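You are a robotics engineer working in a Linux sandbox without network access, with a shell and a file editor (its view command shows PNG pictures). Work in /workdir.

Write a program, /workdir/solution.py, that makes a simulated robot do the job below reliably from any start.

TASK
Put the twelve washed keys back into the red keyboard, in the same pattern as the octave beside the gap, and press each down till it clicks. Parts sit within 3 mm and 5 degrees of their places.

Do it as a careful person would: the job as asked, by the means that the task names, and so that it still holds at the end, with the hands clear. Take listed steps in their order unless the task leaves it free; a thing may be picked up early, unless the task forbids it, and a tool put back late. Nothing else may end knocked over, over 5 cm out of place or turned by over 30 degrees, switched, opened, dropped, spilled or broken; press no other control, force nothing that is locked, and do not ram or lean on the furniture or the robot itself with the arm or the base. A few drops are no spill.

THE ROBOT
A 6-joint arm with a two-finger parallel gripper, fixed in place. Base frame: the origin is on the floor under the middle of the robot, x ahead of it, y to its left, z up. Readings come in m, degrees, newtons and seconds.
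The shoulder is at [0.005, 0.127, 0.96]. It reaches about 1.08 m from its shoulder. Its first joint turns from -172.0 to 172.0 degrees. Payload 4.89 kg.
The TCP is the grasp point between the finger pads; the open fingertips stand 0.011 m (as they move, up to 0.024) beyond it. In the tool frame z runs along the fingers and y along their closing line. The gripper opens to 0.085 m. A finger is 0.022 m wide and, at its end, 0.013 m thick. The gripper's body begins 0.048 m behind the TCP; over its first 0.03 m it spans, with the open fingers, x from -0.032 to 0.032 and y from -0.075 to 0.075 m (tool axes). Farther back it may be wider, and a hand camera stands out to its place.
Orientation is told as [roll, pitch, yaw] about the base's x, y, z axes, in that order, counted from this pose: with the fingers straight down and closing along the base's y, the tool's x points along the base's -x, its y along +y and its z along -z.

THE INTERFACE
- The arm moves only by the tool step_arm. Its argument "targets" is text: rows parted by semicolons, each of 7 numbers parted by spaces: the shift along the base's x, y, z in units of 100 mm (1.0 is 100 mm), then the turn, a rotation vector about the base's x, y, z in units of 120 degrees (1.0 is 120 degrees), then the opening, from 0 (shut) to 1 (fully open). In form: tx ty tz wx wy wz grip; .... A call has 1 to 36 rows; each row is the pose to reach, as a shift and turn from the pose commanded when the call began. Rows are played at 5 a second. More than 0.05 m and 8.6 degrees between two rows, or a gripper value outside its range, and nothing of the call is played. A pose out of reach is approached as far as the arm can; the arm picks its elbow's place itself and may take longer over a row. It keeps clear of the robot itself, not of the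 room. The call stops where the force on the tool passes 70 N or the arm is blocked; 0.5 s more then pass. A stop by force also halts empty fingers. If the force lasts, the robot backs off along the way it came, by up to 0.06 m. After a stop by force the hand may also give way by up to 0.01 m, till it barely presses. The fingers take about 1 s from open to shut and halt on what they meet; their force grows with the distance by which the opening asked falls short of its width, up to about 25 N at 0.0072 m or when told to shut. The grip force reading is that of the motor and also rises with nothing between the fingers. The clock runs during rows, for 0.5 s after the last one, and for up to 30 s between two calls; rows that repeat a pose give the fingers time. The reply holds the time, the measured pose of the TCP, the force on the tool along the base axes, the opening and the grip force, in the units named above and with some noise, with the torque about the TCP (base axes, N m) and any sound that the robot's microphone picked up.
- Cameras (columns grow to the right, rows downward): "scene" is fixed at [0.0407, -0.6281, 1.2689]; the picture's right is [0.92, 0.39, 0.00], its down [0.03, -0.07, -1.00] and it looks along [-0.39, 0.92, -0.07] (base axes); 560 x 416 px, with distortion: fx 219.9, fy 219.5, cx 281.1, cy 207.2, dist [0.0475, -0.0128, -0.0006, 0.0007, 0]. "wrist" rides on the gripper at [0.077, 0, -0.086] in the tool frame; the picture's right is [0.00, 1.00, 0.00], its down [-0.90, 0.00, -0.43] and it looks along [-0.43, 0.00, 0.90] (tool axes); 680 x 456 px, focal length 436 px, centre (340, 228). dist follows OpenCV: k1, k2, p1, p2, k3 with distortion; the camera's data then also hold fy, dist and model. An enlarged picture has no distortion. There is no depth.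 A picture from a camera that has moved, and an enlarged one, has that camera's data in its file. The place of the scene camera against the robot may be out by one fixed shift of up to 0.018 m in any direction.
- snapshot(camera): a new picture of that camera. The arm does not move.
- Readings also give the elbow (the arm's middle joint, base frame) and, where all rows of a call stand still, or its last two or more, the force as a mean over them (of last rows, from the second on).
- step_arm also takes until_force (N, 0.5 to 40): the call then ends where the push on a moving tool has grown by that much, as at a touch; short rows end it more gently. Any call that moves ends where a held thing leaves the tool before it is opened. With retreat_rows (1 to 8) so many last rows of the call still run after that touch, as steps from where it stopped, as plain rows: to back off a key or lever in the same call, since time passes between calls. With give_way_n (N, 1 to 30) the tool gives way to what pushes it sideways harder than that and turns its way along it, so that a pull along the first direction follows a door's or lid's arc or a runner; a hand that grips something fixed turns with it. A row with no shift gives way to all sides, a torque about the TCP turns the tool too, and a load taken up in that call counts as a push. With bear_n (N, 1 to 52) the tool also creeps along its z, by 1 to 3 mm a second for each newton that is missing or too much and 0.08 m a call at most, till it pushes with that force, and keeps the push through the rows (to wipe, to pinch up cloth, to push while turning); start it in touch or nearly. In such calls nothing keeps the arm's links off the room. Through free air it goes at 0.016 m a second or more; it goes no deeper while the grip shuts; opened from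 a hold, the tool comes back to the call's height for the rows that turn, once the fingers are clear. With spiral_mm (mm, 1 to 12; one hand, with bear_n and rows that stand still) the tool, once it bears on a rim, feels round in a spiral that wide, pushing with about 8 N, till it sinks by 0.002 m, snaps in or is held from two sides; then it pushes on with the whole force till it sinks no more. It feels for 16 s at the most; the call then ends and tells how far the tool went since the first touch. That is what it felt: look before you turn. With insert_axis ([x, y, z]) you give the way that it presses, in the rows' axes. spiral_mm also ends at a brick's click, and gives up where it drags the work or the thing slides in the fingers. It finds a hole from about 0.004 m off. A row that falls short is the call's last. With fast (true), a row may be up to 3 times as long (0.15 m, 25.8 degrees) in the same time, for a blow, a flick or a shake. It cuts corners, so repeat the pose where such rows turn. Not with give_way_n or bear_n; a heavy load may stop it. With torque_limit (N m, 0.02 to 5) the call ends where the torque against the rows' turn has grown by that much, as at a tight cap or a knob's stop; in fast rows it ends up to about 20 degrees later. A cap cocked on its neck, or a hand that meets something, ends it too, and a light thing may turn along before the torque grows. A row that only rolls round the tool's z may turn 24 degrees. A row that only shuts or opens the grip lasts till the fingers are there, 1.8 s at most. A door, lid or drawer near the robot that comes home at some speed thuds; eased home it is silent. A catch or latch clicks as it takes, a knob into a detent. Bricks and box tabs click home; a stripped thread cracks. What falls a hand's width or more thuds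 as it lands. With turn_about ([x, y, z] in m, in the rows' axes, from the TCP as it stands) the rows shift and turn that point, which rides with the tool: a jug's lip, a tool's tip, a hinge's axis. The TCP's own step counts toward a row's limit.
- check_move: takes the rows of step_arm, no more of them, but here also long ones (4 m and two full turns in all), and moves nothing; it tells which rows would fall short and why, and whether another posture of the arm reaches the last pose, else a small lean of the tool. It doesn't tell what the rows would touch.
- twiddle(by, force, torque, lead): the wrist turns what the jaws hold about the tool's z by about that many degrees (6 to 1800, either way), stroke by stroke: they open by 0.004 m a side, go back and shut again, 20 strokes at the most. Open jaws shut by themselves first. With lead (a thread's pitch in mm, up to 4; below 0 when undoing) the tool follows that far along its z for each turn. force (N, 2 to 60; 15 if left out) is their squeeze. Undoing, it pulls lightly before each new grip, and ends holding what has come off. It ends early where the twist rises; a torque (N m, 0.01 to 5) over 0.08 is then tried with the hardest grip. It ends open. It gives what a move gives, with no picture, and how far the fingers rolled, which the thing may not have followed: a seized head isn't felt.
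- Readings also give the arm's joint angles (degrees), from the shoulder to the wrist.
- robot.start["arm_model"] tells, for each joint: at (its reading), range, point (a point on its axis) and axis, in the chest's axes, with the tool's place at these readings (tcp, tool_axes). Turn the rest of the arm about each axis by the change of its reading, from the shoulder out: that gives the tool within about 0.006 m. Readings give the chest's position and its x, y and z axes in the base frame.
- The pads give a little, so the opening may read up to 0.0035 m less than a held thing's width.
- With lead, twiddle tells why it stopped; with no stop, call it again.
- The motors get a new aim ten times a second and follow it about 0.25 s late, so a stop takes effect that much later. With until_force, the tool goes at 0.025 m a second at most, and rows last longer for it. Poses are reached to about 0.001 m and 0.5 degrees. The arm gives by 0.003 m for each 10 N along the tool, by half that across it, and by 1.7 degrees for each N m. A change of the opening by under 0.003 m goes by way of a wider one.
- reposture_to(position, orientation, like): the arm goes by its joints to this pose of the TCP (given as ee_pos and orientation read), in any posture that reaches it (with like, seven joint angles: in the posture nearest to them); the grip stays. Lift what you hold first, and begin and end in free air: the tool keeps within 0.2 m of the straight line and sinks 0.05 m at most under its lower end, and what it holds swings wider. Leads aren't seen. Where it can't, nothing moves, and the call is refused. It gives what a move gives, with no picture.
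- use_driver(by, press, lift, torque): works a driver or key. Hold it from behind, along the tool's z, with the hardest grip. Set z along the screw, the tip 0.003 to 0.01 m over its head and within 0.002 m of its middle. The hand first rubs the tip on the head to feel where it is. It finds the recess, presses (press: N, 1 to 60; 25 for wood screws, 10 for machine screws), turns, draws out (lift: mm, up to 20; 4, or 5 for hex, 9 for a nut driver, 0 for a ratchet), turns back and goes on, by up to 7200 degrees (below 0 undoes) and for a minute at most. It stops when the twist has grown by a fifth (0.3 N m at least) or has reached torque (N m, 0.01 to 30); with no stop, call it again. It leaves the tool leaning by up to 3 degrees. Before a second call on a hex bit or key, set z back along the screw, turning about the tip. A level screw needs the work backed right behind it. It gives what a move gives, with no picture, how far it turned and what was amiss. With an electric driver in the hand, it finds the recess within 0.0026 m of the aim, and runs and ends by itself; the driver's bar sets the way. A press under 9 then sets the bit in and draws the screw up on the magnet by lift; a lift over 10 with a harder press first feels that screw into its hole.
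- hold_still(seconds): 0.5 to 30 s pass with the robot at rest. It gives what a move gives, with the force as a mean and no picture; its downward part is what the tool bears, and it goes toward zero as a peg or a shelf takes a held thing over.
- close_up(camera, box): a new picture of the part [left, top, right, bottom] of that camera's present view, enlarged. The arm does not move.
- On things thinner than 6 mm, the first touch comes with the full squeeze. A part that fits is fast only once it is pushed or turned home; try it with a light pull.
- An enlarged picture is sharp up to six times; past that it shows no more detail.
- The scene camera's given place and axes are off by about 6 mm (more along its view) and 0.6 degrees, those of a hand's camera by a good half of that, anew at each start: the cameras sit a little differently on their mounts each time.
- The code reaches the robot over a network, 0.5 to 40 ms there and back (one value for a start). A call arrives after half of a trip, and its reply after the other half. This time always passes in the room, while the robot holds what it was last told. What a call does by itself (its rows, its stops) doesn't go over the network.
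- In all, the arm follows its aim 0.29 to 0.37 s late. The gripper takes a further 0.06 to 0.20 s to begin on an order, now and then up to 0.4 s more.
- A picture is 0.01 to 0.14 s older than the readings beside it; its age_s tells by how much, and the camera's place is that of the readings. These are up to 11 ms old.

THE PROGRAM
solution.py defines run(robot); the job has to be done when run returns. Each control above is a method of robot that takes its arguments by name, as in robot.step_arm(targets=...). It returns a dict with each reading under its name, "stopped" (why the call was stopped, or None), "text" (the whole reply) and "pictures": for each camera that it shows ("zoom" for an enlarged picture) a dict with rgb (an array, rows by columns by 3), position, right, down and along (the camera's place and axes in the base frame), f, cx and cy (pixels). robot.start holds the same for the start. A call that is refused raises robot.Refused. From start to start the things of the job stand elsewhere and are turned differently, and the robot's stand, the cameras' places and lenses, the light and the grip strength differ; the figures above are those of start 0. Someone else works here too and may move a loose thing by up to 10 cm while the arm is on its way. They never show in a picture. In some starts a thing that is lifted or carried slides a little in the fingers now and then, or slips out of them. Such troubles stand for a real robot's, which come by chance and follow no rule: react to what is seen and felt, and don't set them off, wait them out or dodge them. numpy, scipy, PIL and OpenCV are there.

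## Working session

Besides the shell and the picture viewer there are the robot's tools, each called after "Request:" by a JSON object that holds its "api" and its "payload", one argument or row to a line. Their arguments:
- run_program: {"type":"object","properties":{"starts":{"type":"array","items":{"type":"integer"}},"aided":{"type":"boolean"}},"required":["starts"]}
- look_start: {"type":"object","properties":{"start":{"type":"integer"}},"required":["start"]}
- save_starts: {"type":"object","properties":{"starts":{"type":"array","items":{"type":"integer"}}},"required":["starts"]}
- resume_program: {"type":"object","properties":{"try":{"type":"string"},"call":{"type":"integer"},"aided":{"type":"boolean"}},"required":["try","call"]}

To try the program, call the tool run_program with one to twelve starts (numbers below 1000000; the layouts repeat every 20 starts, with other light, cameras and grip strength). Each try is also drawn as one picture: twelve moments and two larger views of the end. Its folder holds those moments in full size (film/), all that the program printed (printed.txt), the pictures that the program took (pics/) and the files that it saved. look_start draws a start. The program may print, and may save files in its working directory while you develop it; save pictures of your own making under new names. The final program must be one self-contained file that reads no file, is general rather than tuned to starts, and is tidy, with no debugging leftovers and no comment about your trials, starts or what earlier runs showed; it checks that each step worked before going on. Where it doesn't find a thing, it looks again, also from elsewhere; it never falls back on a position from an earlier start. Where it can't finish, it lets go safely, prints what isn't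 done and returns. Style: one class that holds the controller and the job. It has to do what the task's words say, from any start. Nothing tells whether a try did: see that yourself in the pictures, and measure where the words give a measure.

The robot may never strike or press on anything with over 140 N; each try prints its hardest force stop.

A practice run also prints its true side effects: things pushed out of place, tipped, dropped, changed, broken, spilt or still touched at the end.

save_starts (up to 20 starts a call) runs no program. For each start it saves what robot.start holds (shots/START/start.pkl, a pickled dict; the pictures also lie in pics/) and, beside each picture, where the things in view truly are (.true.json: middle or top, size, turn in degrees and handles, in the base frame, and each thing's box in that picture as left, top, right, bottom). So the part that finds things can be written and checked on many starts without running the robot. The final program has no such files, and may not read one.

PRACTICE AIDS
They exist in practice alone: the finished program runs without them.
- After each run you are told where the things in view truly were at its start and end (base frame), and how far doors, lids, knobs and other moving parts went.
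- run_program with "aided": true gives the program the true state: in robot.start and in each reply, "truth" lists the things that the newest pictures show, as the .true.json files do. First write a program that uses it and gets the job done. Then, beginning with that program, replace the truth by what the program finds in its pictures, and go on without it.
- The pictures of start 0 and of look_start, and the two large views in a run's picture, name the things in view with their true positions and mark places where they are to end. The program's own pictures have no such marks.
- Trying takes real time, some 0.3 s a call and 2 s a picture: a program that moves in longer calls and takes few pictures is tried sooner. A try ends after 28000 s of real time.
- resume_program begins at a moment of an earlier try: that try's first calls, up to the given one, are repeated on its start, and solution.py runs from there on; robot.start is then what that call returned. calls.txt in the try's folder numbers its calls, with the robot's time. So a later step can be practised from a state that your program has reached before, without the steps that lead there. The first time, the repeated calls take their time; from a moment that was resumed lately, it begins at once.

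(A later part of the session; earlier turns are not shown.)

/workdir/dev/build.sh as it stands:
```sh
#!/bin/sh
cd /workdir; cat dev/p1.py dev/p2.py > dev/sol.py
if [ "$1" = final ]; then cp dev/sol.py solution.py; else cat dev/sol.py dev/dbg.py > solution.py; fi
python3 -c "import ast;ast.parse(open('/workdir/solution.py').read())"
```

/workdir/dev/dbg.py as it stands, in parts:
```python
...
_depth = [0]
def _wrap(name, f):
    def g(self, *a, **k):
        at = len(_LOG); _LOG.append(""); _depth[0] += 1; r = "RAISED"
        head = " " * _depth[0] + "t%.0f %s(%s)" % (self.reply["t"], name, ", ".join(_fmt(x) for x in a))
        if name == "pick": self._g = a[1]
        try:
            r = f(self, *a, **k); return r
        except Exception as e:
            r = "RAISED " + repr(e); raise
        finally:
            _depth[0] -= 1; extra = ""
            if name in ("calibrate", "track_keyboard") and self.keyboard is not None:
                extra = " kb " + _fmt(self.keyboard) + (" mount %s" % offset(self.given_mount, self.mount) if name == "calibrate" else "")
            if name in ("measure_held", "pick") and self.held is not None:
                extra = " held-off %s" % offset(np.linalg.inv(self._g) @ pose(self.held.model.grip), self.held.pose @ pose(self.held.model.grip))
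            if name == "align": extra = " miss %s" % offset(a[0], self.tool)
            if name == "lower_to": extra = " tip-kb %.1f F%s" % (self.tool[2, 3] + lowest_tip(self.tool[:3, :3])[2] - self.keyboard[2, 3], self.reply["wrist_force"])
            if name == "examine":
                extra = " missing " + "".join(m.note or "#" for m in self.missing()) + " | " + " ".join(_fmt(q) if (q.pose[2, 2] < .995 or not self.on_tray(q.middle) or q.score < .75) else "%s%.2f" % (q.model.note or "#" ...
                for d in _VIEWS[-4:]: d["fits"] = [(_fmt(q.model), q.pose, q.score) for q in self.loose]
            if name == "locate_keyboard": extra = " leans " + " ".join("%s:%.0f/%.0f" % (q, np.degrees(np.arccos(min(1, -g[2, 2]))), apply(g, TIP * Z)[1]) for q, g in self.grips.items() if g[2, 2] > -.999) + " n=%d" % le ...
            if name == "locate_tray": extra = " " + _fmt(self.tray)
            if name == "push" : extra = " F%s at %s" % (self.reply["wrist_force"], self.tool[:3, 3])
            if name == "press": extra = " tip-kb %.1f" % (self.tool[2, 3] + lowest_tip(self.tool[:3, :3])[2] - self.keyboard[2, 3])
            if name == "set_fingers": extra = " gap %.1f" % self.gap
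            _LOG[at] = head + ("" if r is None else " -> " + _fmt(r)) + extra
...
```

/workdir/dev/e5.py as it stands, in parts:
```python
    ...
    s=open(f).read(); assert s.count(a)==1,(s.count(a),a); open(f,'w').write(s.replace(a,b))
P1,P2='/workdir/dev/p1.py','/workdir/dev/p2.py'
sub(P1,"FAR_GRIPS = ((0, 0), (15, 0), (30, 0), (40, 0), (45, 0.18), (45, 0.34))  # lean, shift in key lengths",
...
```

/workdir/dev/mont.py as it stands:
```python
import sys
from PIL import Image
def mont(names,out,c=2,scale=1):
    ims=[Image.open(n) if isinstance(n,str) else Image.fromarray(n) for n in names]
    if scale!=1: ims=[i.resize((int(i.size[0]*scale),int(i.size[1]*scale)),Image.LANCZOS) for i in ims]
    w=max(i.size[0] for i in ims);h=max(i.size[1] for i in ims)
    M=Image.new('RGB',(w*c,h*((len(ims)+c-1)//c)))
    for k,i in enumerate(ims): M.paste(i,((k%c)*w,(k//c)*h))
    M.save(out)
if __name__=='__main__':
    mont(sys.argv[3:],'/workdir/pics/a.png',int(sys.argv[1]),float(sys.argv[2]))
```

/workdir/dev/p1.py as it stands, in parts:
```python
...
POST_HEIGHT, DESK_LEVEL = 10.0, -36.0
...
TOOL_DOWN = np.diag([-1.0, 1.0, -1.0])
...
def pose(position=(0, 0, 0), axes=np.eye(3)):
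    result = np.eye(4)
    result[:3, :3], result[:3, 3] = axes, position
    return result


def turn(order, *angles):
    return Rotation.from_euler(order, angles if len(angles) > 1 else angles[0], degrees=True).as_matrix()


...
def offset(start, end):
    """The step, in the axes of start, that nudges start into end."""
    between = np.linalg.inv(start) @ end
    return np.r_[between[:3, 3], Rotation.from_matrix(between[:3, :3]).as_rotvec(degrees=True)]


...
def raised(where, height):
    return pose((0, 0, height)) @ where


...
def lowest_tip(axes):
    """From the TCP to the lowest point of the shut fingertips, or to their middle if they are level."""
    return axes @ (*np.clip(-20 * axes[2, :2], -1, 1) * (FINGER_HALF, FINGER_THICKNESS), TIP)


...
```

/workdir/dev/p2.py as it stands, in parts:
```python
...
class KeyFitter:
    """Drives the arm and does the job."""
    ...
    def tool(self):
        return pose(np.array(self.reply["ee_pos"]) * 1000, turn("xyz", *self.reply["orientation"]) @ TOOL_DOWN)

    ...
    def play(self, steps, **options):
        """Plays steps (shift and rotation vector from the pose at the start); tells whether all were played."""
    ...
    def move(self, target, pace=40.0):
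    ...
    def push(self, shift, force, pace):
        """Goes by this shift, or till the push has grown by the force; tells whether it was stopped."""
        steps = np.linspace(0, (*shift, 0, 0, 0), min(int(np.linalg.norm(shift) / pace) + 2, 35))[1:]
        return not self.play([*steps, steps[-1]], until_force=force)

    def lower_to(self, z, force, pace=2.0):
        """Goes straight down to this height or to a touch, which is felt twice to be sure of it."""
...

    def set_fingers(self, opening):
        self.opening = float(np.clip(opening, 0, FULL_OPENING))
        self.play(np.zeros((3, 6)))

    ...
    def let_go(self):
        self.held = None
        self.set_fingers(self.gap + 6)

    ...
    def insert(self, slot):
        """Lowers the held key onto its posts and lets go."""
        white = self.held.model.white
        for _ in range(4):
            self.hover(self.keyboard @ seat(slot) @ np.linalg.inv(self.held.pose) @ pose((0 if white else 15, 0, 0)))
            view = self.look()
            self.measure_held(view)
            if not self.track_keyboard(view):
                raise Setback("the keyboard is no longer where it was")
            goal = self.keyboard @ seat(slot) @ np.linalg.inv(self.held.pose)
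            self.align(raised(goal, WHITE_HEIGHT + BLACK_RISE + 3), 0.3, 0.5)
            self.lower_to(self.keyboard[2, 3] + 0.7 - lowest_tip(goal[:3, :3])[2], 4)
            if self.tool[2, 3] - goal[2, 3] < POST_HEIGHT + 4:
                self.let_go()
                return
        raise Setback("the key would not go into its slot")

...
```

View /workdir/runs/028_start4/film.png

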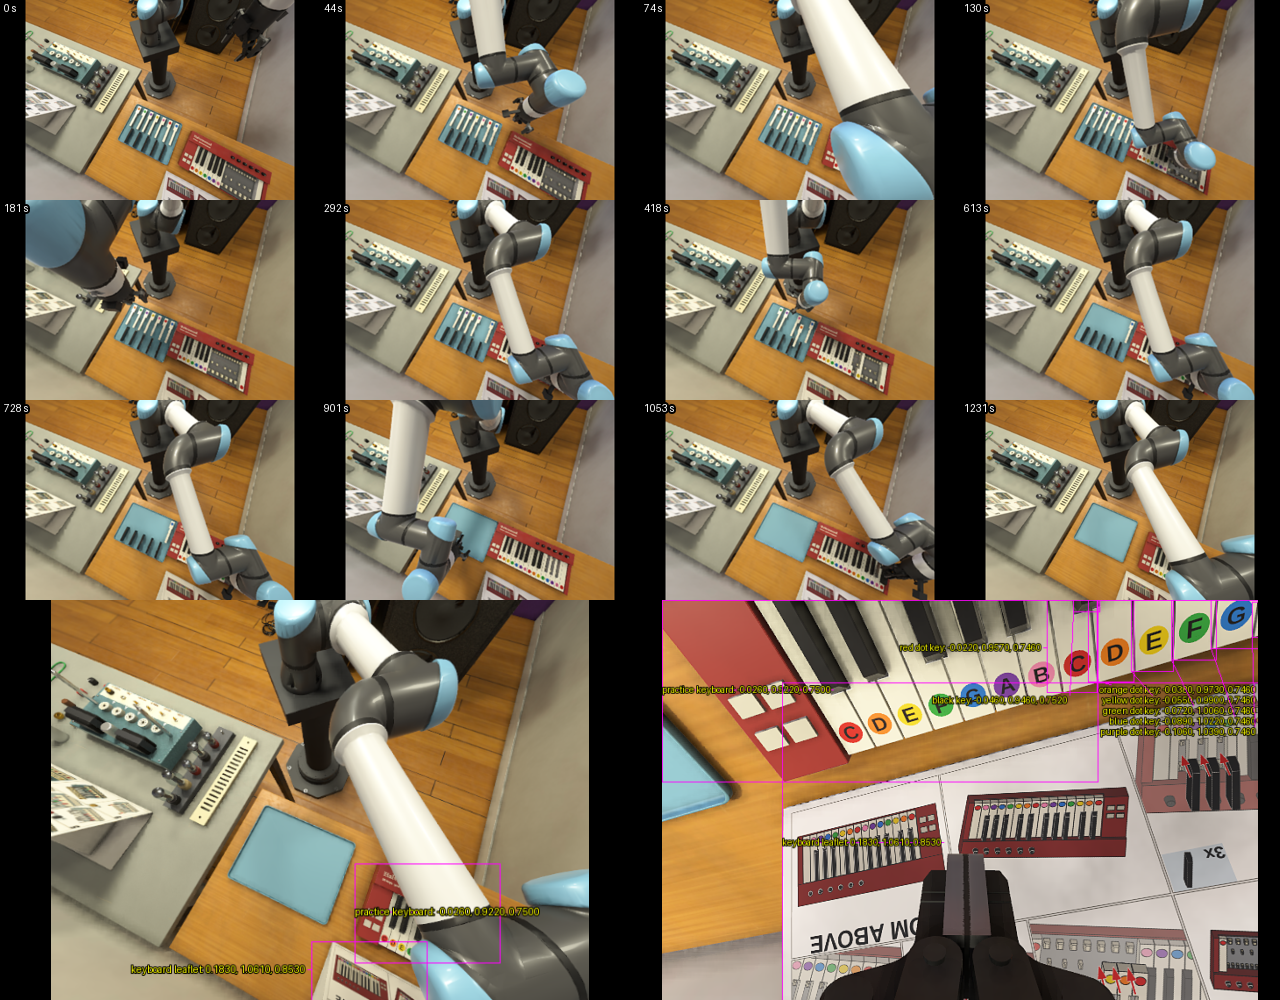

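```bash
cd /workdir; sed -n 47,66p runs/028_start4/log.txt | cut -c1-200; sed -n 157,170p runs/028_start4/log.txt | cut -c1-200;  sed -n 198,212p runs/028_start4/log.txt | cut -c1-200; sed -n 266,295p runs/028_start4/log.txt | cut -c1-200; tail -32 runs/028_start4/log.txt | grep -v "look_from\|find_key" | cut -c1-200
```

```text
 t237 next_step([D, E, F, G, A, B]) -> RAISED Setback('the key would not go into its slot')
  t237 pick(D[327.2 438.9 743.7][  0.2  -0.6 -44. ]q1.08, [ 0.  45.  13.7][180.   0. -90.]) held-off [0.  0.  0.3 0.  0.  0. ]
     fit view34 D[326.9 439.2 743.6][  0.2  -0.6 -44. ]q1.00
   t248 take(D[326.9 439.2 743.6][  0.2  -0.6 -44. ]q1.00, [ 0.  45.  13.7][180.   0. -90.], 13.20)
    t248 align([358.2 471.4 772.9][ 180.     0.2 -134. ], 0.60, 1.00) miss [ 0.1  0.3  1.  -0.1 -0.2 -0. ]
    t250 lower_to(757.50, 5, 3) tip-kb -23.2 F[-0.1, -0.3, 0.6]
    t253 set_fingers(0) gap 13.1
  t254 insert(D) -> RAISED Setback('the key would not go into its slot')
   t265 measure_held(view35) held-off [-0.5 -0.7  3.   0.9 -0.   0.2]
      fit view35 D[ 33.4 933.2 811.7][  1.3  -0.3 135.9]q0.62
   t265 track_keyboard(view35) -> True kb [ 49.9 916.4 756.2][  0.    0.  135.9]
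   t265 align([  0.6 900.1 800.1][180.   -0.9  45.7], 0.30, 0.50) miss [-0.6 -0.1  0.3  0.   0.3 -0.3]
   t276 lower_to(781.14, 4) tip-kb 1.4 F[-0.2, 0.5, -0.7]
   t282 measure_held(view36) held-off [-0.6 -0.7  3.   0.9 -0.   0.3]
      fit view36 D[ 33.6 932.8 810.2][  0.5  -0.2 135.8]q0.71
      fit view36 D[ 33.5 932.7 810. ][  0.2  -0.2 135.8]q0.68
   t282 track_keyboard(view36) -> True kb [ 49.9 916.6 756.2][  0.    0.  135.9]
   t282 align([  0.5 900.3 800.1][180.   -0.9  45.6], 0.30, 0.50) miss [-0.5 -0.1 -0.5  0.1 -0.2 -0.3]
   t290 lower_to(781.14, 4) tip-kb 1.0 F[1.0, 0.1, 0.9]
   t295 measure_held(view37) held-off [-0.6 -0.7  3.   0.9 -0.   0.3]
  t565 pick(D[209.  618.2 743.7][  0.1   0.  -44.3]q1.10, [ 0.  45.  13.7][180.   0. -90.]) held-off [ 0.  -1.8  0.8  0.   0.   0. ]
     fit view52 D[209.  618.2 743.8][  0.1   0.  -44.3]q1.00
   t576 take(D[209.  618.2 743.8][  0.1   0.  -44.3]q1.00, [ 0.  45.  13.7][180.   0. -90.], 13.20)
    t576 align([240.4 650.4 772.8][ 180.     0.1 -134.3], 0.60, 1.00) miss [-0.1 -0.  -1.1  0.1  0.1 -0.3]
    t578 lower_to(757.60, 5, 3) tip-kb -23.5 F[0.7, -1.3, -0.4]
    t580 set_fingers(0) gap 13.0
  t582 insert(D) -> RAISED Setback('the key would not go into its slot')
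   t591 measure_held(view53) held-off [-0.5 -2.1  3.6  1.2 -0.   0.1]
      fit view53 D[ 33.7 932.9 811.7][  1.4  -0.4 136. ]q0.72
   t591 track_keyboard(view53) -> True kb [ 50.1 916.4 756.2][  0.    0.  135.9]
   t591 align([ -0.2 899.  799.5][180.   -1.2  45.8], 0.30, 0.50) miss [ 0.6  0.3 -0.5 -0.1  0.2 -0.1]
   t601 lower_to(781.18, 4) tip-kb 1.0 F[-0.2, -1.0, -0.9]
   t606 measure_held(view54) held-off [-0.6 -2.1  3.6  1.2 -0.   0.2]
      fit view54 D[ 32.5 932.3 809.5][  0.1  -0.2 136.1]q0.70
 t684 next_step([D, G])
  t684 pick(D[258.9 617.5 744. ][  -0.1    0.9 -164.5]q0.96, [ 0.  45.  13.7][180.   0. -90.]) held-off [0.  0.6 0.2 0.  0.  0. ]
     fit view62 D[259.5 617.8 744.1][  -0.2    0.9 -164.6]q0.97
   t693 take(D[259.5 617.8 744.1][  -0.2    0.9 -164.6]q0.97, [ 0.  45.  13.7][180.   0. -90.], 13.20)
    t693 align([271.6 574.4 773. ][180.   -0.2 105.4], 0.60, 1.00) miss [ 0.6 -0.   0.8 -0.2  0.1  0. ]
    t695 lower_to(757.69, 5, 3) tip-kb -22.9 F[-0.6, -0.1, 0.4]
    t698 set_fingers(0) gap 12.9
  t700 insert(D)
   t712 measure_held(view63) held-off [-0.5  0.2  2.5  1.3 -0.   0.1]
      fit view63 D[ 32.8 933.4 811. ][  1.4  -0.5 135.8]q0.67
   t712 track_keyboard(view63) -> True kb [ 49.9 916.5 756.2][  0.    0.  135.9]
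   t712 align([  1.2 900.6 800.7][180.   -1.3  45.8], 0.30, 0.50) miss [-0.2 -0.  -1.3 -0.3  0.1  0. ]
   t715 lower_to(781.20, 4) tip-kb -0.1 F[1.1, -0.2, 2.2]
   t718 set_fingers(18.90) gap 18.6
  t720 press(D) tip-kb -0.4
 t882 next_step([F#, G#, A#])
  t882 pick(blk[349.  650.9 754.4][  0.3   0.2 -44.3]q0.96, [ 0.   2.4 14.2][180. -15. -90.]) held-off [ 0.  -0.8 -0.4 -0.   0.   0. ]
     fit view74 blk[348.8 650.8 755. ][  0.3   0.2 -44.2]q1.00
   t892 take(blk[348.8 650.8 755. ][  0.3   0.2 -44.2]q1.00, [ 0.   2.4 14.2][180. -15. -90.], 12.30)
    t892 align([350.4 652.6 786.1][-180.   -14.7 -134.2], 0.60, 1.00) miss [-0.1  0.1 -1.6  0.4  0.  -0.1]
    t895 lower_to(769.28, 5, 3) tip-kb -12.8 F[0.3, -0.3, 0.3]
    t897 set_fingers(0) gap 12.6
  t899 insert(F#)
   t909 measure_held(view75) held-off [-0.4 -1.3  2.3 -1.5 -0.  -0.1]
      fit view75 blk[-50.2 928.5 822.2][ -1.3  -0.3 136.1]q0.95
   t909 track_keyboard(view75) -> True kb [ 50.1 916.7 756.2][  0.    0.  135.9]
   t909 align([-61.  915.9 811.8][180.  -13.5  46. ], 0.30, 0.50) miss [-0.4 -0.2 -0.4 -0.1  0.4 -0.1]
   t916 lower_to(782.99, 4) tip-kb 22.4 F[0.6, 0.2, 1.2]
   t923 measure_held(view76) held-off [-0.3  0.2 -5.4  3.6 -0.  -0.3]
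      fit view76 blk[-49.6 927.7 813.4][  5.5  -0.3 135.7]q0.93
   t923 track_keyboard(view76) -> True kb [ 49.9 916.6 756.2][  0.    0.  135.9]
   t923 align([-61.8 915.  819.2][180.  -18.6  46.3], 0.30, 0.50) miss [ 0.4  0.4  0.4 -0.2 -0.3  0.3]
   t931 lower_to(783.33, 4) tip-kb 22.1 F[0.3, 0.8, 1.2]
   t937 measure_held(view77) held-off [-0.4  0.7 -1.8 13.4 -0.1 -0.1]
      fit view77 blk[-47.8 928.6 823.4][  9.8  -0.4 136.3]q0.95
   t937 track_keyboard(view77) -> True kb [ 50.  916.6 756.2][  0.    0.  135.9]
   t937 align([-64.6 912.2 814.6][179.9 -28.4  46.1], 0.30, 0.50) miss [ 0.3 -0.2 -0.7 -0.1  0.2  0.2]
   t941 lower_to(783.41, 4) tip-kb 22.1 F[0.3, 1.8, 1.5]
   t948 measure_held(view78) held-off [-0.4  0.9 -2.  29.4 -0.1 -0.1]
      fit view78 blk[-46.5 930.  819. ][ 16.   -0.3 135.8]q0.94
   t948 track_keyboard(view78) -> True kb [ 50.1 916.4 756.2][  0.    0.  135.9]
   t948 align([-69.4 907.  811.6][179.8 -44.4  46.1], 0.30, 0.50) miss [-0.2  0.1 -0.5  0.1  0.2  0.1]
   t952 lower_to(781.88, 4) tip-kb 8.8 F[1.1, 0.1, -0.1]
   t956 set_fingers(18.60) gap 18.5
  t958 press(F#) tip-kb 9.1
   t1076 measure_held(view84) held-off [-0.5 -0.4  0.3 12.9  0.   0.3]
      fit view84 blk[-90.1 962.7 819. ][  1.2  -0.3 136.2]q0.88
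      fit view84 blk[-90.5 962.2 819.8][  0.2  -0.3 136.2]q0.88
   t1076 track_keyboard(view84) -> True kb [ 49.9 916.5 756.2][  0.    0.  135.9]
   t1076 align([-108.4  944.4  811.1][-179.9  -42.9   45.6], 0.30, 0.50) miss [ 0.6 -0.2 -0.4  0.2  0.  -0.1]
   t1080 lower_to(782.11, 4) tip-kb 19.1 F[-0.2, -0.1, 0.5]
   t1086 measure_held(view85) held-off [-0.5 -0.4  0.3 12.9  0.   0.3]
      fit view85 blk[-89.1 963.3 818.4][  1.3  -0.3 135.7]q0.90
      fit view85 blk[-89.5 962.8 819.2][  0.2  -0.3 135.7]q0.86
   t1086 track_keyboard(view85) -> True kb [ 50.2 916.7 756.2][  0.    0.  135.9]
   t1086 align([-108.2  944.6  811.1][-179.9  -42.9   45.6], 0.30, 0.50) miss [ 0.3  0.1 -0.5  0.2  0.  -0.1]
   t1088 lower_to(782.10, 4) tip-kb 9.7 F[-1.0, -1.8, -0.8]
   t1092 set_fingers(19.00) gap 19.7
  t1094 press(A#) tip-kb 8.7
    ! snap 
 t1112 review()
 t1130 put_back([ 18.6 995.6 756. ][  0.    0.  131.5])
  t1130 slide_keyboard([-270, 77, -18], [1. 0. 0.], 83.52)
   t1136 lower_to(762.39, 5, 3) tip-kb -19.2 F[-0.5, 0.0, 0.3]
   t1152 locate_keyboard() leans C:15/45 D:30/46 E:30/46 F:40/47 G:45/83 C#:15/-4 D#:30/-3 F#:40/-2 n=8
    t1159 calibrate(view90) -> True kb [ -8.6 971.3 756. ][  0.    0.  136.4] mount [-1.6 -2.6  4.8 -0.  -0.1 -0.4]
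  t1177 slide_keyboard([-20, 215, -18], [-0. -1. -0.], 34.91)
   t1185 lower_to(762.24, 5, 3) tip-kb -18.2 F[0.0, 1.0, -0.1]
   t1198 locate_keyboard() leans C:30/46 D:30/46 E:40/47 F:45/83 C#:15/-4 D#:30/-3 F#:45/21 n=7
    t1206 calibrate(view97) -> True kb [ 13.3 992.9 756.4][  0.    0.  135.7] mount [-1.7 -2.5  4.6 -0.1 -0.1 -0.4]
 t1224 withdraw()
  t1224 free_hand() -> [ 53.7 931.  745.4]
cpu 79 views 104
```

```bash
cd /workdir; grep -h "calibrate" runs/028_start4/log.txt | cut -c1-200; sed -n 14,28p runs/028_start4/log.txt | cut -c1-160; grep -h "measure_held" runs/028_start4/log.txt | awk '{$1="";print}' | cut -c1-100 | tr '\n' ';' | sed 's/measure_held//g; s/held-off//g'; echo; for s in 14 15; do grep -h "measure_held" runs/028_start$s/log.txt | awk '{$1="";print}' | cut -c1-100 | tr '\n' ';' | sed 's/measure_held//g; s/held-off//g'; echo; done; cat dev/show.py
```

```text
  t4 calibrate(view0) -> True kb [ 18.6 995.6 756. ][  0.    0.  131.5] mount [-1.6 -2.4  5.   0.  -0.1 -0.4]
    t75 calibrate(view8) -> True kb [-18.8 978.9 756.2][  0.    0.  137.7] mount [-1.6 -2.8  5.  -0.1 -0.1 -0.4]
    t152 calibrate(view20) -> True kb [ 49.7 916.4 756.2][  0.    0.  135.9] mount [-1.5 -3.1  4.7 -0.1 -0.1 -0.5]
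    t1159 calibrate(view90) -> True kb [ -8.6 971.3 756. ][  0.    0.  136.4] mount [-1.6 -2.6  4.8 -0.  -0.1 -0.4]
    t1206 calibrate(view97) -> True kb [ 13.3 992.9 756.4][  0.    0.  135.7] mount [-1.7 -2.5  4.6 -0.1 -0.1 -0.4]
  t93 locate_tray() [278.6 618.8 720.2][  0.   0. 135.]
   t93 look_from_above([253.5 609.5 756.2]) -> view15
  t105 slide_keyboard([12, 77, -13], [-1. -0. -0.], 96.15)
   t115 lower_to(770.94, 5, 3) tip-kb -13.8 F[1.0, 0.4, -0.6]
   t131 locate_keyboard() leans E:15/45 F:15/45 G:15/45 A:30/46 B:40/47 F#:15/-4 G#:15/-4 A#:30/-3 n=12
    t131 find_keyboard() -> view20
     t131 look_from_above([-18.8 978.9 756.2]) -> view16
     t142 look_from_above([-136.1  941.5  740. ]) -> view17
     t145 look_from_above([-115.5 1034.   740. ]) -> view18
     t147 look_from_above([-143.8  962.7  740. ]) -> view19
     t149 look_from_above([195.2 780.5 740. ]) -> view20
    t152 calibrate(view20) -> True kb [ 49.7 916.4 756.2][  0.    0.  135.9] mount [-1.5 -3.1  4.7 -0.1 -0.1 -0.5]
 t170 search()
  t170 locate_tray() [299.8 598.7 720.2][  0.    0.  135.9]
   t170 look_from_above([310.3 538.6 756.2]) -> view27
 (view33)  [-0.3 0.4 0.1 1.7 -0. -0.1]; (view35)  [-0.5 -0.7 3. 0.9 -0. 0.2]; (view36)  [-0.6 -0.7 3. 0.9 -0. 0.3]; (view37)  [-0.6 -0.7 3. 0.9 -0. 0.3]; (view38)  [-0.6 -0.7 3. 0.9 -0. 0.3]; (view45)  [-0.5 -0.7 1. 0. -0. 0. ]; (view47)  [-0.3 -0.9 -3.2 -4.7 -0. -0.1]; (view49)  [-0.5 -0.1 -0.7 -0. -0. -0.1]; (view51)  [-0.2 -0.2 0.5 -0. -0. 0.1]; (view53)  [-0.5 -2.1 3.6 1.2 -0. 0.1]; (view54)  [-0.6 -2.1 3.6 1.2 -0. 0.2]; (view55)  [-0.6 -2.1 3.6 1.2 -0. 0.3]; (view56)  [-0.6 -2.1 3.6 1.2 -0. 0.3]; (view63)  [-0.5 0.2 2.5 1.3 -0. 0.1]; (view65)  [-0.4 -1.3 -0.5 0. -0. 0.1]; (view71)  [-0.6 -0.4 0.6 0. -0. 0. ]; (view73)  [-0.5 -1.4 0.3 -0. -0. -0. ];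 (view75)  [-0.4 -1.3 2.3 -1.5 -0. -0.1]; (view76)  [-0.3 0.2 -5.4 3.6 -0. -0.3]; (view77)  [-0.4 0.7 -1.8 13.4 -0.1 -0.1]; (view78)  [-0.4 0.9 -2. 29.4 -0.1 -0.1]; (view80)  [-0.5 -1.9 3.4 -1.3 -0.1 -0. ]; (view82)  [-0.4 -0.1 3.2 -3.5 -0. 0.4]; (view83)  [-0.5 -0.6 0.3 12.9 0. 0.3]; (view84)  [-0.5 -0.4 0.3 12.9 0. 0.3]; (view85)  [-0.5 -0.4 0.3 12.9 0. 0.3];
 (view13)  [ 0.2 -1.9 3.2 -0. 0. 0.1]; (view15)  [ 0.2 -1.1 0.1 -0. 0. 0.2]; (view17)  [ 0.2 -1.4 -0.6 -0. 0. 0.1]; (view19)  [ 0.2 -0.4 0.6 0. 0. 0.1]; (view26)  [0.3 0.4 0.5 0. 0. 0.1]; (view28)  [ 0.2 -2.5 0.4 0. 0. -0. ]; (view30)  [0.3 1.5 0.9 0. 0. 0.1]; (view32)  [ 0.3 -4.2 -0.1 0. 0. 0.1]; (view38)  [ 0.1 -0.2 -0.4 -0. 0. 0. ]; (view40)  [ 0.1 1.7 1. -0. 0. 0.1]; (view42)  [ 0.2 -0.5 1.1 0. 0. 0.1]; (view44)  [ 0.1 -0.4 -0.7 0. 0. 0.1]; (view45)  [ 0.1 -0.4 -0.7 0. 0. 0.1]; (view46)  [ 0.1 -0.4 -0.7 0. 0. 0.1]; (view48)  [ 0.1 2.3 -0.2 0. 0. 0. ];
 (view12)  [-0. 0. 0.1 0. 0. 0.3]; (view14)  [-0. 0.1 0.4 -0. 0. 0.2]; (view16)  [-0.1 -0.7 0.1 0. 0. 0.1]; (view18)  [-0.1 0.9 0.9 0. -0. 0.3]; (view20)  [-0. 0.9 0.7 0. 0. 0.2]; (view22)  [-0.2 -0.2 -0.1 -0. -0. 0.3]; (view24)  [-0.1 -0.9 -0.1 -0. -0. 0.2]; (view30)  [-0.1 -1.2 -0.1 -0. 0. -0.1]; (view32)  [-0. 0.8 0.6 0. 0. -0.1]; (view34)  [ 0.1 0.7 -0.6 0. -0. 0.1]; (view36)  [ 0. 0.4 0. -0. 0. 0. ]; (view38)  [-0.1 0.1 0.2 -0. 0. -0.2];
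"""show.py RUN COLS SCALE n n n ... : views with their fits drawn"""
import sys,pickle,glob; sys.path.insert(0,'/workdir/dev')
from sol import *
from mont import mont
def load(run):
    return pickle.load(open(glob.glob(f'/workdir/runs/{run}*/views.pkl')[0],'rb'))
def mk(d):
    v=make_view(dict(rgb=cv2.imdecode(d['png'],1),f=d['f'],cx=d['cx'],cy=d['cy']),d['tool'],d['mount'],d['gap']); return v
def draw(im,v,m,w,col=(255,0,255),k=1):
    c=np.round(((project(v,apply(w,m.corners))+.5)*k-.5)*16).astype(np.int32)
    eye=apply(np.linalg.inv(w),v.pose[:3,3])
    for f,n in zip(m.faces,m.normals):
        if n@(eye-m.corners[f].mean(0))>0: cv2.polylines(im,[c[f]],True,col,1,cv2.LINE_AA,4)
    if m.white: cv2.circle(im,tuple(((project(v,w[:3,3])+.5)*k).astype(int)),3,col,-1)
if __name__=='__main__':
    V=load(sys.argv[1]); k=float(sys.argv[3]); ims=[]
    for n in sys.argv[4:]:
        d=V[int(n)]; v=mk(d); im=cv2.resize(v.rgb.astype(np.uint8),None,fx=k,fy=k,interpolation=cv2.INTER_AREA if k<1 else cv2.INTER_CUBIC)
        for name,w,q in d.get('fits',[]):
            if q>.45:
                p=draw(im,v,WHITE.get(name,BLACK),w,(255,0,255) if q>.8 else (255,255,0),k)
        cv2.putText(im,n,(4,16),0,.6,(0,255,0),2); ims.append(im)
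    mont(ims,'/workdir/pics/a.png',int(sys.argv[2]))
```

```bash
cd /workdir; sed -n 95,108p runs/028_start14/calls.txt | cut -c1-260; grep -n "pick" runs/028_start14/log.txt | sed 's/.*held-off//' | tr '\n' ' '; echo; sed -n 103,108p runs/028_start14/log.txt | cut -c1-200; grep -n -A6 "pick(B" runs/028_start14/log.txt | cut -c1-200
```

```text
95 119.7 s check_move
96 120.8 s step_arm
97 122.3 s step_arm
98 123.8 s step_arm
99 128.0 s step_arm
100 128.1 s check_move
101 129.2 s step_arm
102 132.5 s step_arm
103 132.5 s snapshot
104 134.3 s step_arm
105 135.8 s step_arm
106 138.0 s step_arm
107 139.7 s step_arm
108 141.2 s step_arm
 [ 0.  -2.   3.2  0.   0.   0. ]  [ 0.  -1.2  0.1  0.   0.   0. ]  [ 0.  -1.8 -0.6  0.   0.   0. ]  [ 0.  -0.4  0.6  0.   0.   0. ]  [0.  0.4 0.5 0.  0.  0. ]  [ 0.  -2.5  0.4  0.   0.   0. ]  [0.  1.7 0.9 0.  0.  0. ]  [ 0.  -3.8 -0.1  0.   0.   0. ]  [ 0.  -0.2 -0.4  0.   0.   0. ]  [0.  1.6 1.  0.  0.  0. ]  [ 0.  -0.3  1.1  0.   0.   0. ]  [ 0.  -0.2 -0.7  0.   0.   0. ]  [ 0.   2.3 -0.2  0.   0.   0. ] 
     fit view27 A[384.1 448.8 743.8][  0.2   0.5 -45. ]q1.00
   t270 take(A[384.1 448.8 743.8][  0.2   0.5 -45. ]q1.00, [ 1.5 45.  13.7][180.   0. -90.], 12.00)
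    t270 align([416.9 479.5 773. ][-180.     0.2 -135. ], 0.60, 1.00) miss [-0.8 -0.4 -0.2  0.2 -0.1 -0. ]
    t274 lower_to(757.67, 5, 3) tip-kb -23.2 F[-0.1, 0.7, 0.2]
    t276 set_fingers(0) gap 12.0
  t278 insert(A)
119:  t299 pick(B[321.9 511.3 743.7][  0.2   0.8 -44.9]q1.02, [ 5.1 45.  13.7][180.   0. -90.]) held-off [0.  1.7 0.9 0.  0.  0. ]
120-     fit view29 B[321.9 510.9 743.8][  0.2   0.8 -44.9]q0.99
121-   t303 take(B[321.9 510.9 743.8][  0.2   0.8 -44.9]q0.99, [ 5.1 45.  13.7][180.   0. -90.], 12.00)
122-    t303 align([357.2 539.2 772.9][-180.     0.2 -134.9], 0.60, 1.00) miss [0.6 0.  1.  0.2 0.3 0.1]
123-    t308 lower_to(757.57, 5, 3) tip-kb -23.7 F[0.4, 0.1, -0.5]
124-    t311 set_fingers(0) gap 12.2
125-  t313 insert(B)
```

```bash
cd /workdir; cat > dev/exp_scatter.py <<'EOF'

def run(robot):
    np.set_printoptions(precision=1, suppress=True, linewidth=200)
    k = KeyFitter(robot)
    T = pose((380, 460, 900), turn("z", 45) @ TOOL_DOWN)
    k.move(raised(T, 100)); k.move(T)
    out = []
    def rec(tag): out.append("%s %s" % (tag, np.r_[(k.tool[:3, 3] - T[:3, 3]) @ turn("z", 45), offset(T, k.tool)[3:]]))
    for i in range(3):
        k.play(np.zeros((2, 6))); rec("still")
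    for mode in ("force", "plain"):
        for i in range(6):
            k.play(np.linspace(0, (0, 0, 20, 0, 0, 0), 3)[1:].tolist() + [(0, 0, 20, 0, 0, 0)] * 3); rec("up")
            st = np.linspace(0, (0, 0, -20, 0, 0, 0), 11)[1:].tolist()
            k.play(st + st[-1:], **(dict(until_force=4) if mode == "force" else {})); rec(mode)
            k.play(np.zeros((3, 6))); rec("  still")
    for d in (0.2, 0.5, 1, 2):
        for i in range(4):
            k.play([(0, 0, -d, 0, 0, 0)] * 4); rec("small %s" % d)
    for i in range(8):
        v = turn("z", 45) @ X * 0.5 * (1 if i < 4 else -1)
        k.play([(*v, 0, 0, 0)] * 4); rec("radial 0.5")
    open("log.txt", "w").write("\n".join(out) + "\n")
EOF
cat dev/p1.py dev/p2.py dev/exp_scatter.py > solution.py
```

```text
(no output)
```

Request:
{"api": "run_program", "payload": {
  "starts": [14]
}}

```text
start 14: the program ran to its end; ended at 115 s after 65 calls; force stops 0; side effects: none; picture: runs/029_start14/film.png
truly, at the start (base frame, m): practice keyboard middle [0.103, 0.821, 0.75], turned -47.0 degrees; red dot key middle [0.326, 0.578, 0.734], turned -45.0 degrees; orange dot key middle [0.482, 0.422, 0.734], turned -45.0 degrees; yellow dot key middle [0.388, 0.515, 0.734], turned -45.0 degrees; green dot key middle [0.45, 0.453, 0.734], turned -45.0 degrees; blue dot key middle [0.295, 0.609, 0.734], turned -45.0 degrees; purple dot key middle [0.419, 0.484, 0.734], turned -45.0 degrees; pink dot key middle [0.357, 0.547, 0.734], turned -45.0 degrees; black key middle [0.394, 0.677, 0.739], turned -45.0 degrees; black key middle [0.433, 0.638, 0.739], turned -45.0 degrees; black key middle [0.472, 0.599, 0.739], turned -45.0 degrees; black key middle [0.511, 0.56, 0.739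], turned -45.0 degrees; black key middle [0.549, 0.521, 0.739], turned -45.0 degrees; drying tray middle [0.421, 0.548, 0.726], turned -45.0 degrees
truly, at the end (base frame, m): practice keyboard middle [0.103, 0.821, 0.75], turned -47.0 degrees; red dot key middle [0.326, 0.578, 0.734], turned -45.0 degrees; orange dot key middle [0.482, 0.422, 0.734], turned -45.0 degrees; yellow dot key middle [0.388, 0.515, 0.734], turned -45.0 degrees; green dot key middle [0.45, 0.453, 0.734], turned -45.0 degrees; blue dot key middle [0.295, 0.609, 0.734], turned -45.0 degrees; purple dot key middle [0.419, 0.484, 0.734], turned -45.0 degrees; pink dot key middle [0.357, 0.547, 0.734], turned -45.0 degrees; black key middle [0.394, 0.677, 0.739], turned -45.0 degrees; black key middle [0.433, 0.638, 0.739], turned -45.0 degrees; black key middle [0.472, 0.599, 0.739], turned -45.0 degrees; black key middle [0.511, 0.56, 0.739], turned -45.0 degrees; black key middle [0.549, 0.521, 0.739], turned -45.0 degrees; drying tray middle [0.421, 0.548, 0.726], turned -45.0 degrees
```

```bash
cd /workdir; dev/build.sh; cat runs/029_start14/log.txt
```

```text
still [-1.4  3.7  2.4 -0.1  0.1  0.1]
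still [-1.4  3.7  2.4 -0.1  0.1  0.1]
still [-1.4  3.7  2.4 -0.1  0.1  0.1]
up [-0.9  2.2 22.9 -0.1  0.1  0.1]
force [-0.4  0.6  1.2 -0.1  0.1  0.1]
  still [-0.4  0.6  1.2 -0.1  0.1  0.1]
up [-0.6  1.8 21.8 -0.1  0.1  0.1]
force [-0.2  0.9  2.5 -0.1  0.1  0.1]
  still [-0.2  0.9  2.5 -0.1  0.1  0.1]
up [-0.5  1.1 21.  -0.1  0.1  0.1]
force [-1.6  0.9  2.  -0.1  0.1  0.1]
  still [-1.7  1.   2.  -0.1  0.1  0.1]
up [-1.8  0.8 22.5 -0.1  0.1  0.1]
force [-0.3  1.3  1.7 -0.1  0.1  0.1]
  still [-0.3  1.3  1.7 -0.1  0.1  0.1]
up [-0.3  0.8 20.8 -0.1  0.1  0.1]
force [ 0.1  1.2  0.9 -0.1  0.1  0.1]
  still [-0.1  1.2  0.9 -0.1  0.1  0.1]
up [-1.5  0.9 21.1 -0.1  0.1  0.1]
force [-0.5  0.6  1.6 -0.1  0.1  0.1]
  still [-0.6  0.6  1.6 -0.1  0.1  0.1]
up [-1.6  0.6 22.7 -0.1  0.1  0.1]
plain [-1.   1.6  1.4 -0.1  0.1  0.1]
  still [-1.1  1.5  1.4 -0.1  0.1  0.1]
up [-1.1  1.3 21.5 -0.1  0.1  0.1]
plain [-1.1  0.9  1.4 -0.1  0.1  0.1]
  still [-1.1  0.9  1.4 -0.1  0.1  0.1]
up [-1.3  1.3 21.9 -0.1  0.1  0.1]
plain [ 0.1 -0.4  2.  -0.1  0.1  0.1]
  still [ 0.1 -0.4  2.  -0.1  0.1  0.1]
up [-0.5  0.9 21.8 -0.1  0.1  0.1]
plain [-0.5  0.8  1.1 -0.1  0.1  0.1]
  still [-0.6  0.8  1.1 -0.1  0.1  0.1]
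up [-0.6 -0.1 20.6 -0.1  0.1  0.1]
plain [-2.1  0.8  1.6 -0.1  0.1  0.1]
  still [-2.2  0.9  1.6 -0.1  0.1  0.1]
up [-0.9  0.8 21.3 -0.1  0.1  0.1]
plain [-0.2  1.9  2.3 -0.1  0.1  0.1]
  still [-0.2  1.9  2.3 -0.1  0.1  0.1]
small 0.2 [-1.2  1.6  1.5 -0.1  0.1  0.1]
small 0.2 [-1.1  0.5  2.5 -0.1  0.1  0.1]
small 0.2 [-0.8  0.7  1.3 -0.1  0.1  0.1]
small 0.2 [-0.8  0.8  1.3 -0.1  0.1  0.1]
small 0.5 [-0.9  0.8  0.3 -0.1  0.1  0.1]
small 0.5 [-1.   0.8 -0.6 -0.1  0.1  0.1]
small 0.5 [-0.2  0.8 -0.6 -0.1  0.1  0.1]
small 0.5 [ 0.1  1.1 -1.5 -0.1  0.1  0.1]
small 1 [ 0.1  1.1 -2.4 -0.1  0.1  0.1]
small 1 [-0.7  1.1 -4.3 -0.1  0.1  0.1]
small 1 [-0.9  1.9 -4.  -0.1  0.1  0.1]
small 1 [ 0.2  1.1 -4.9 -0.1  0.1  0.1]
small 2 [ 0.2  1.2 -6.9 -0.1  0.1  0.1]
small 2 [-0.8  0.8 -7.9 -0.1  0.1  0.1]
small 2 [-0.7  0.8 -9.9 -0.1  0.1  0.1]
small 2 [ -0.8   0.1 -13.   -0.1   0.1   0.1]
radial 0.5 [ -0.8   0.1 -12.9  -0.1   0.1   0.1]
radial 0.5 [  0.3   0.3 -13.   -0.1   0.1   0.1]
radial 0.5 [  1.8   1.1 -13.6  -0.1   0.1   0.1]
radial 0.5 [  1.8   1.1 -13.6  -0.1   0.1   0.1]
radial 0.5 [  1.8   1.1 -13.6  -0.1   0.1   0.1]
radial 0.5 [  1.8   1.2 -13.6  -0.1   0.1   0.1]
radial 0.5 [  0.2   1.1 -13.1  -0.1   0.1   0.1]
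radial 0.5 [ -0.6   1.4 -13.2  -0.1   0.1   0.1]
```

```bash
cd /workdir; cat > dev/e6.py <<'EOF'
def sub(f,a,b):
    s=open(f).read(); assert s.count(a)==1,(s.count(a),a); open(f,'w').write(s.replace(a,b))
P1,P2='/workdir/dev/p1.py','/workdir/dev/p2.py'
sub(P2,"""            self.lower_to(self.keyboard[2, 3] + 0.7 - lowest_tip(goal[:3, :3])[2], 4)
            if self.tool[2, 3] - goal[2, 3] < POST_HEIGHT + 4:
                self.let_go()
""","""            floor = self.keyboard[2, 3] + 0.7 - lowest_tip(goal[:3, :3])[2]
            self.lower_to(floor, 4)
            if self.tool[2, 3] < max(goal[2, 3] + POST_HEIGHT + 4, floor + 1.5):
                self.line_up(goal, self.keyboard[:3, 1])
                self.let_go()
""")
sub(P2,"""    def set_fingers(self, opening):
""","""    def line_up(self, target, way):
        \"\"\"Takes out what the arm's scatter has left between the tool and the target along this way.\"\"\"
        for _ in range(4):
            miss = (target[:3, 3] - self.tool[:3, 3]) @ way
            if abs(miss) < 1.1 or self.push(0.8 * miss * way, 4, 2):
                return

    def set_fingers(self, opening):
""")
D='/workdir/dev/dbg.py'
sub(D,"""        if name == "pick": self._g = a[1]
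""","""        if name == "pick": self._g = a[1]
        if name == "line_up": head = " " * _depth[0] + "line_up from %s" % ((self.tool[:3, 3] - a[0][:3, 3]) @ self.keyboard[:3, :3])
""")
sub(D,"""            if name == "align": extra""","""            if name == "line_up": extra = " to %s" % ((self.tool[:3, 3] - a[0][:3, 3]) @ self.keyboard[:3, :3])
            if name == "align": extra""")
EOF
python3 dev/e6.py && dev/build.sh
```

```text
(no output)
```

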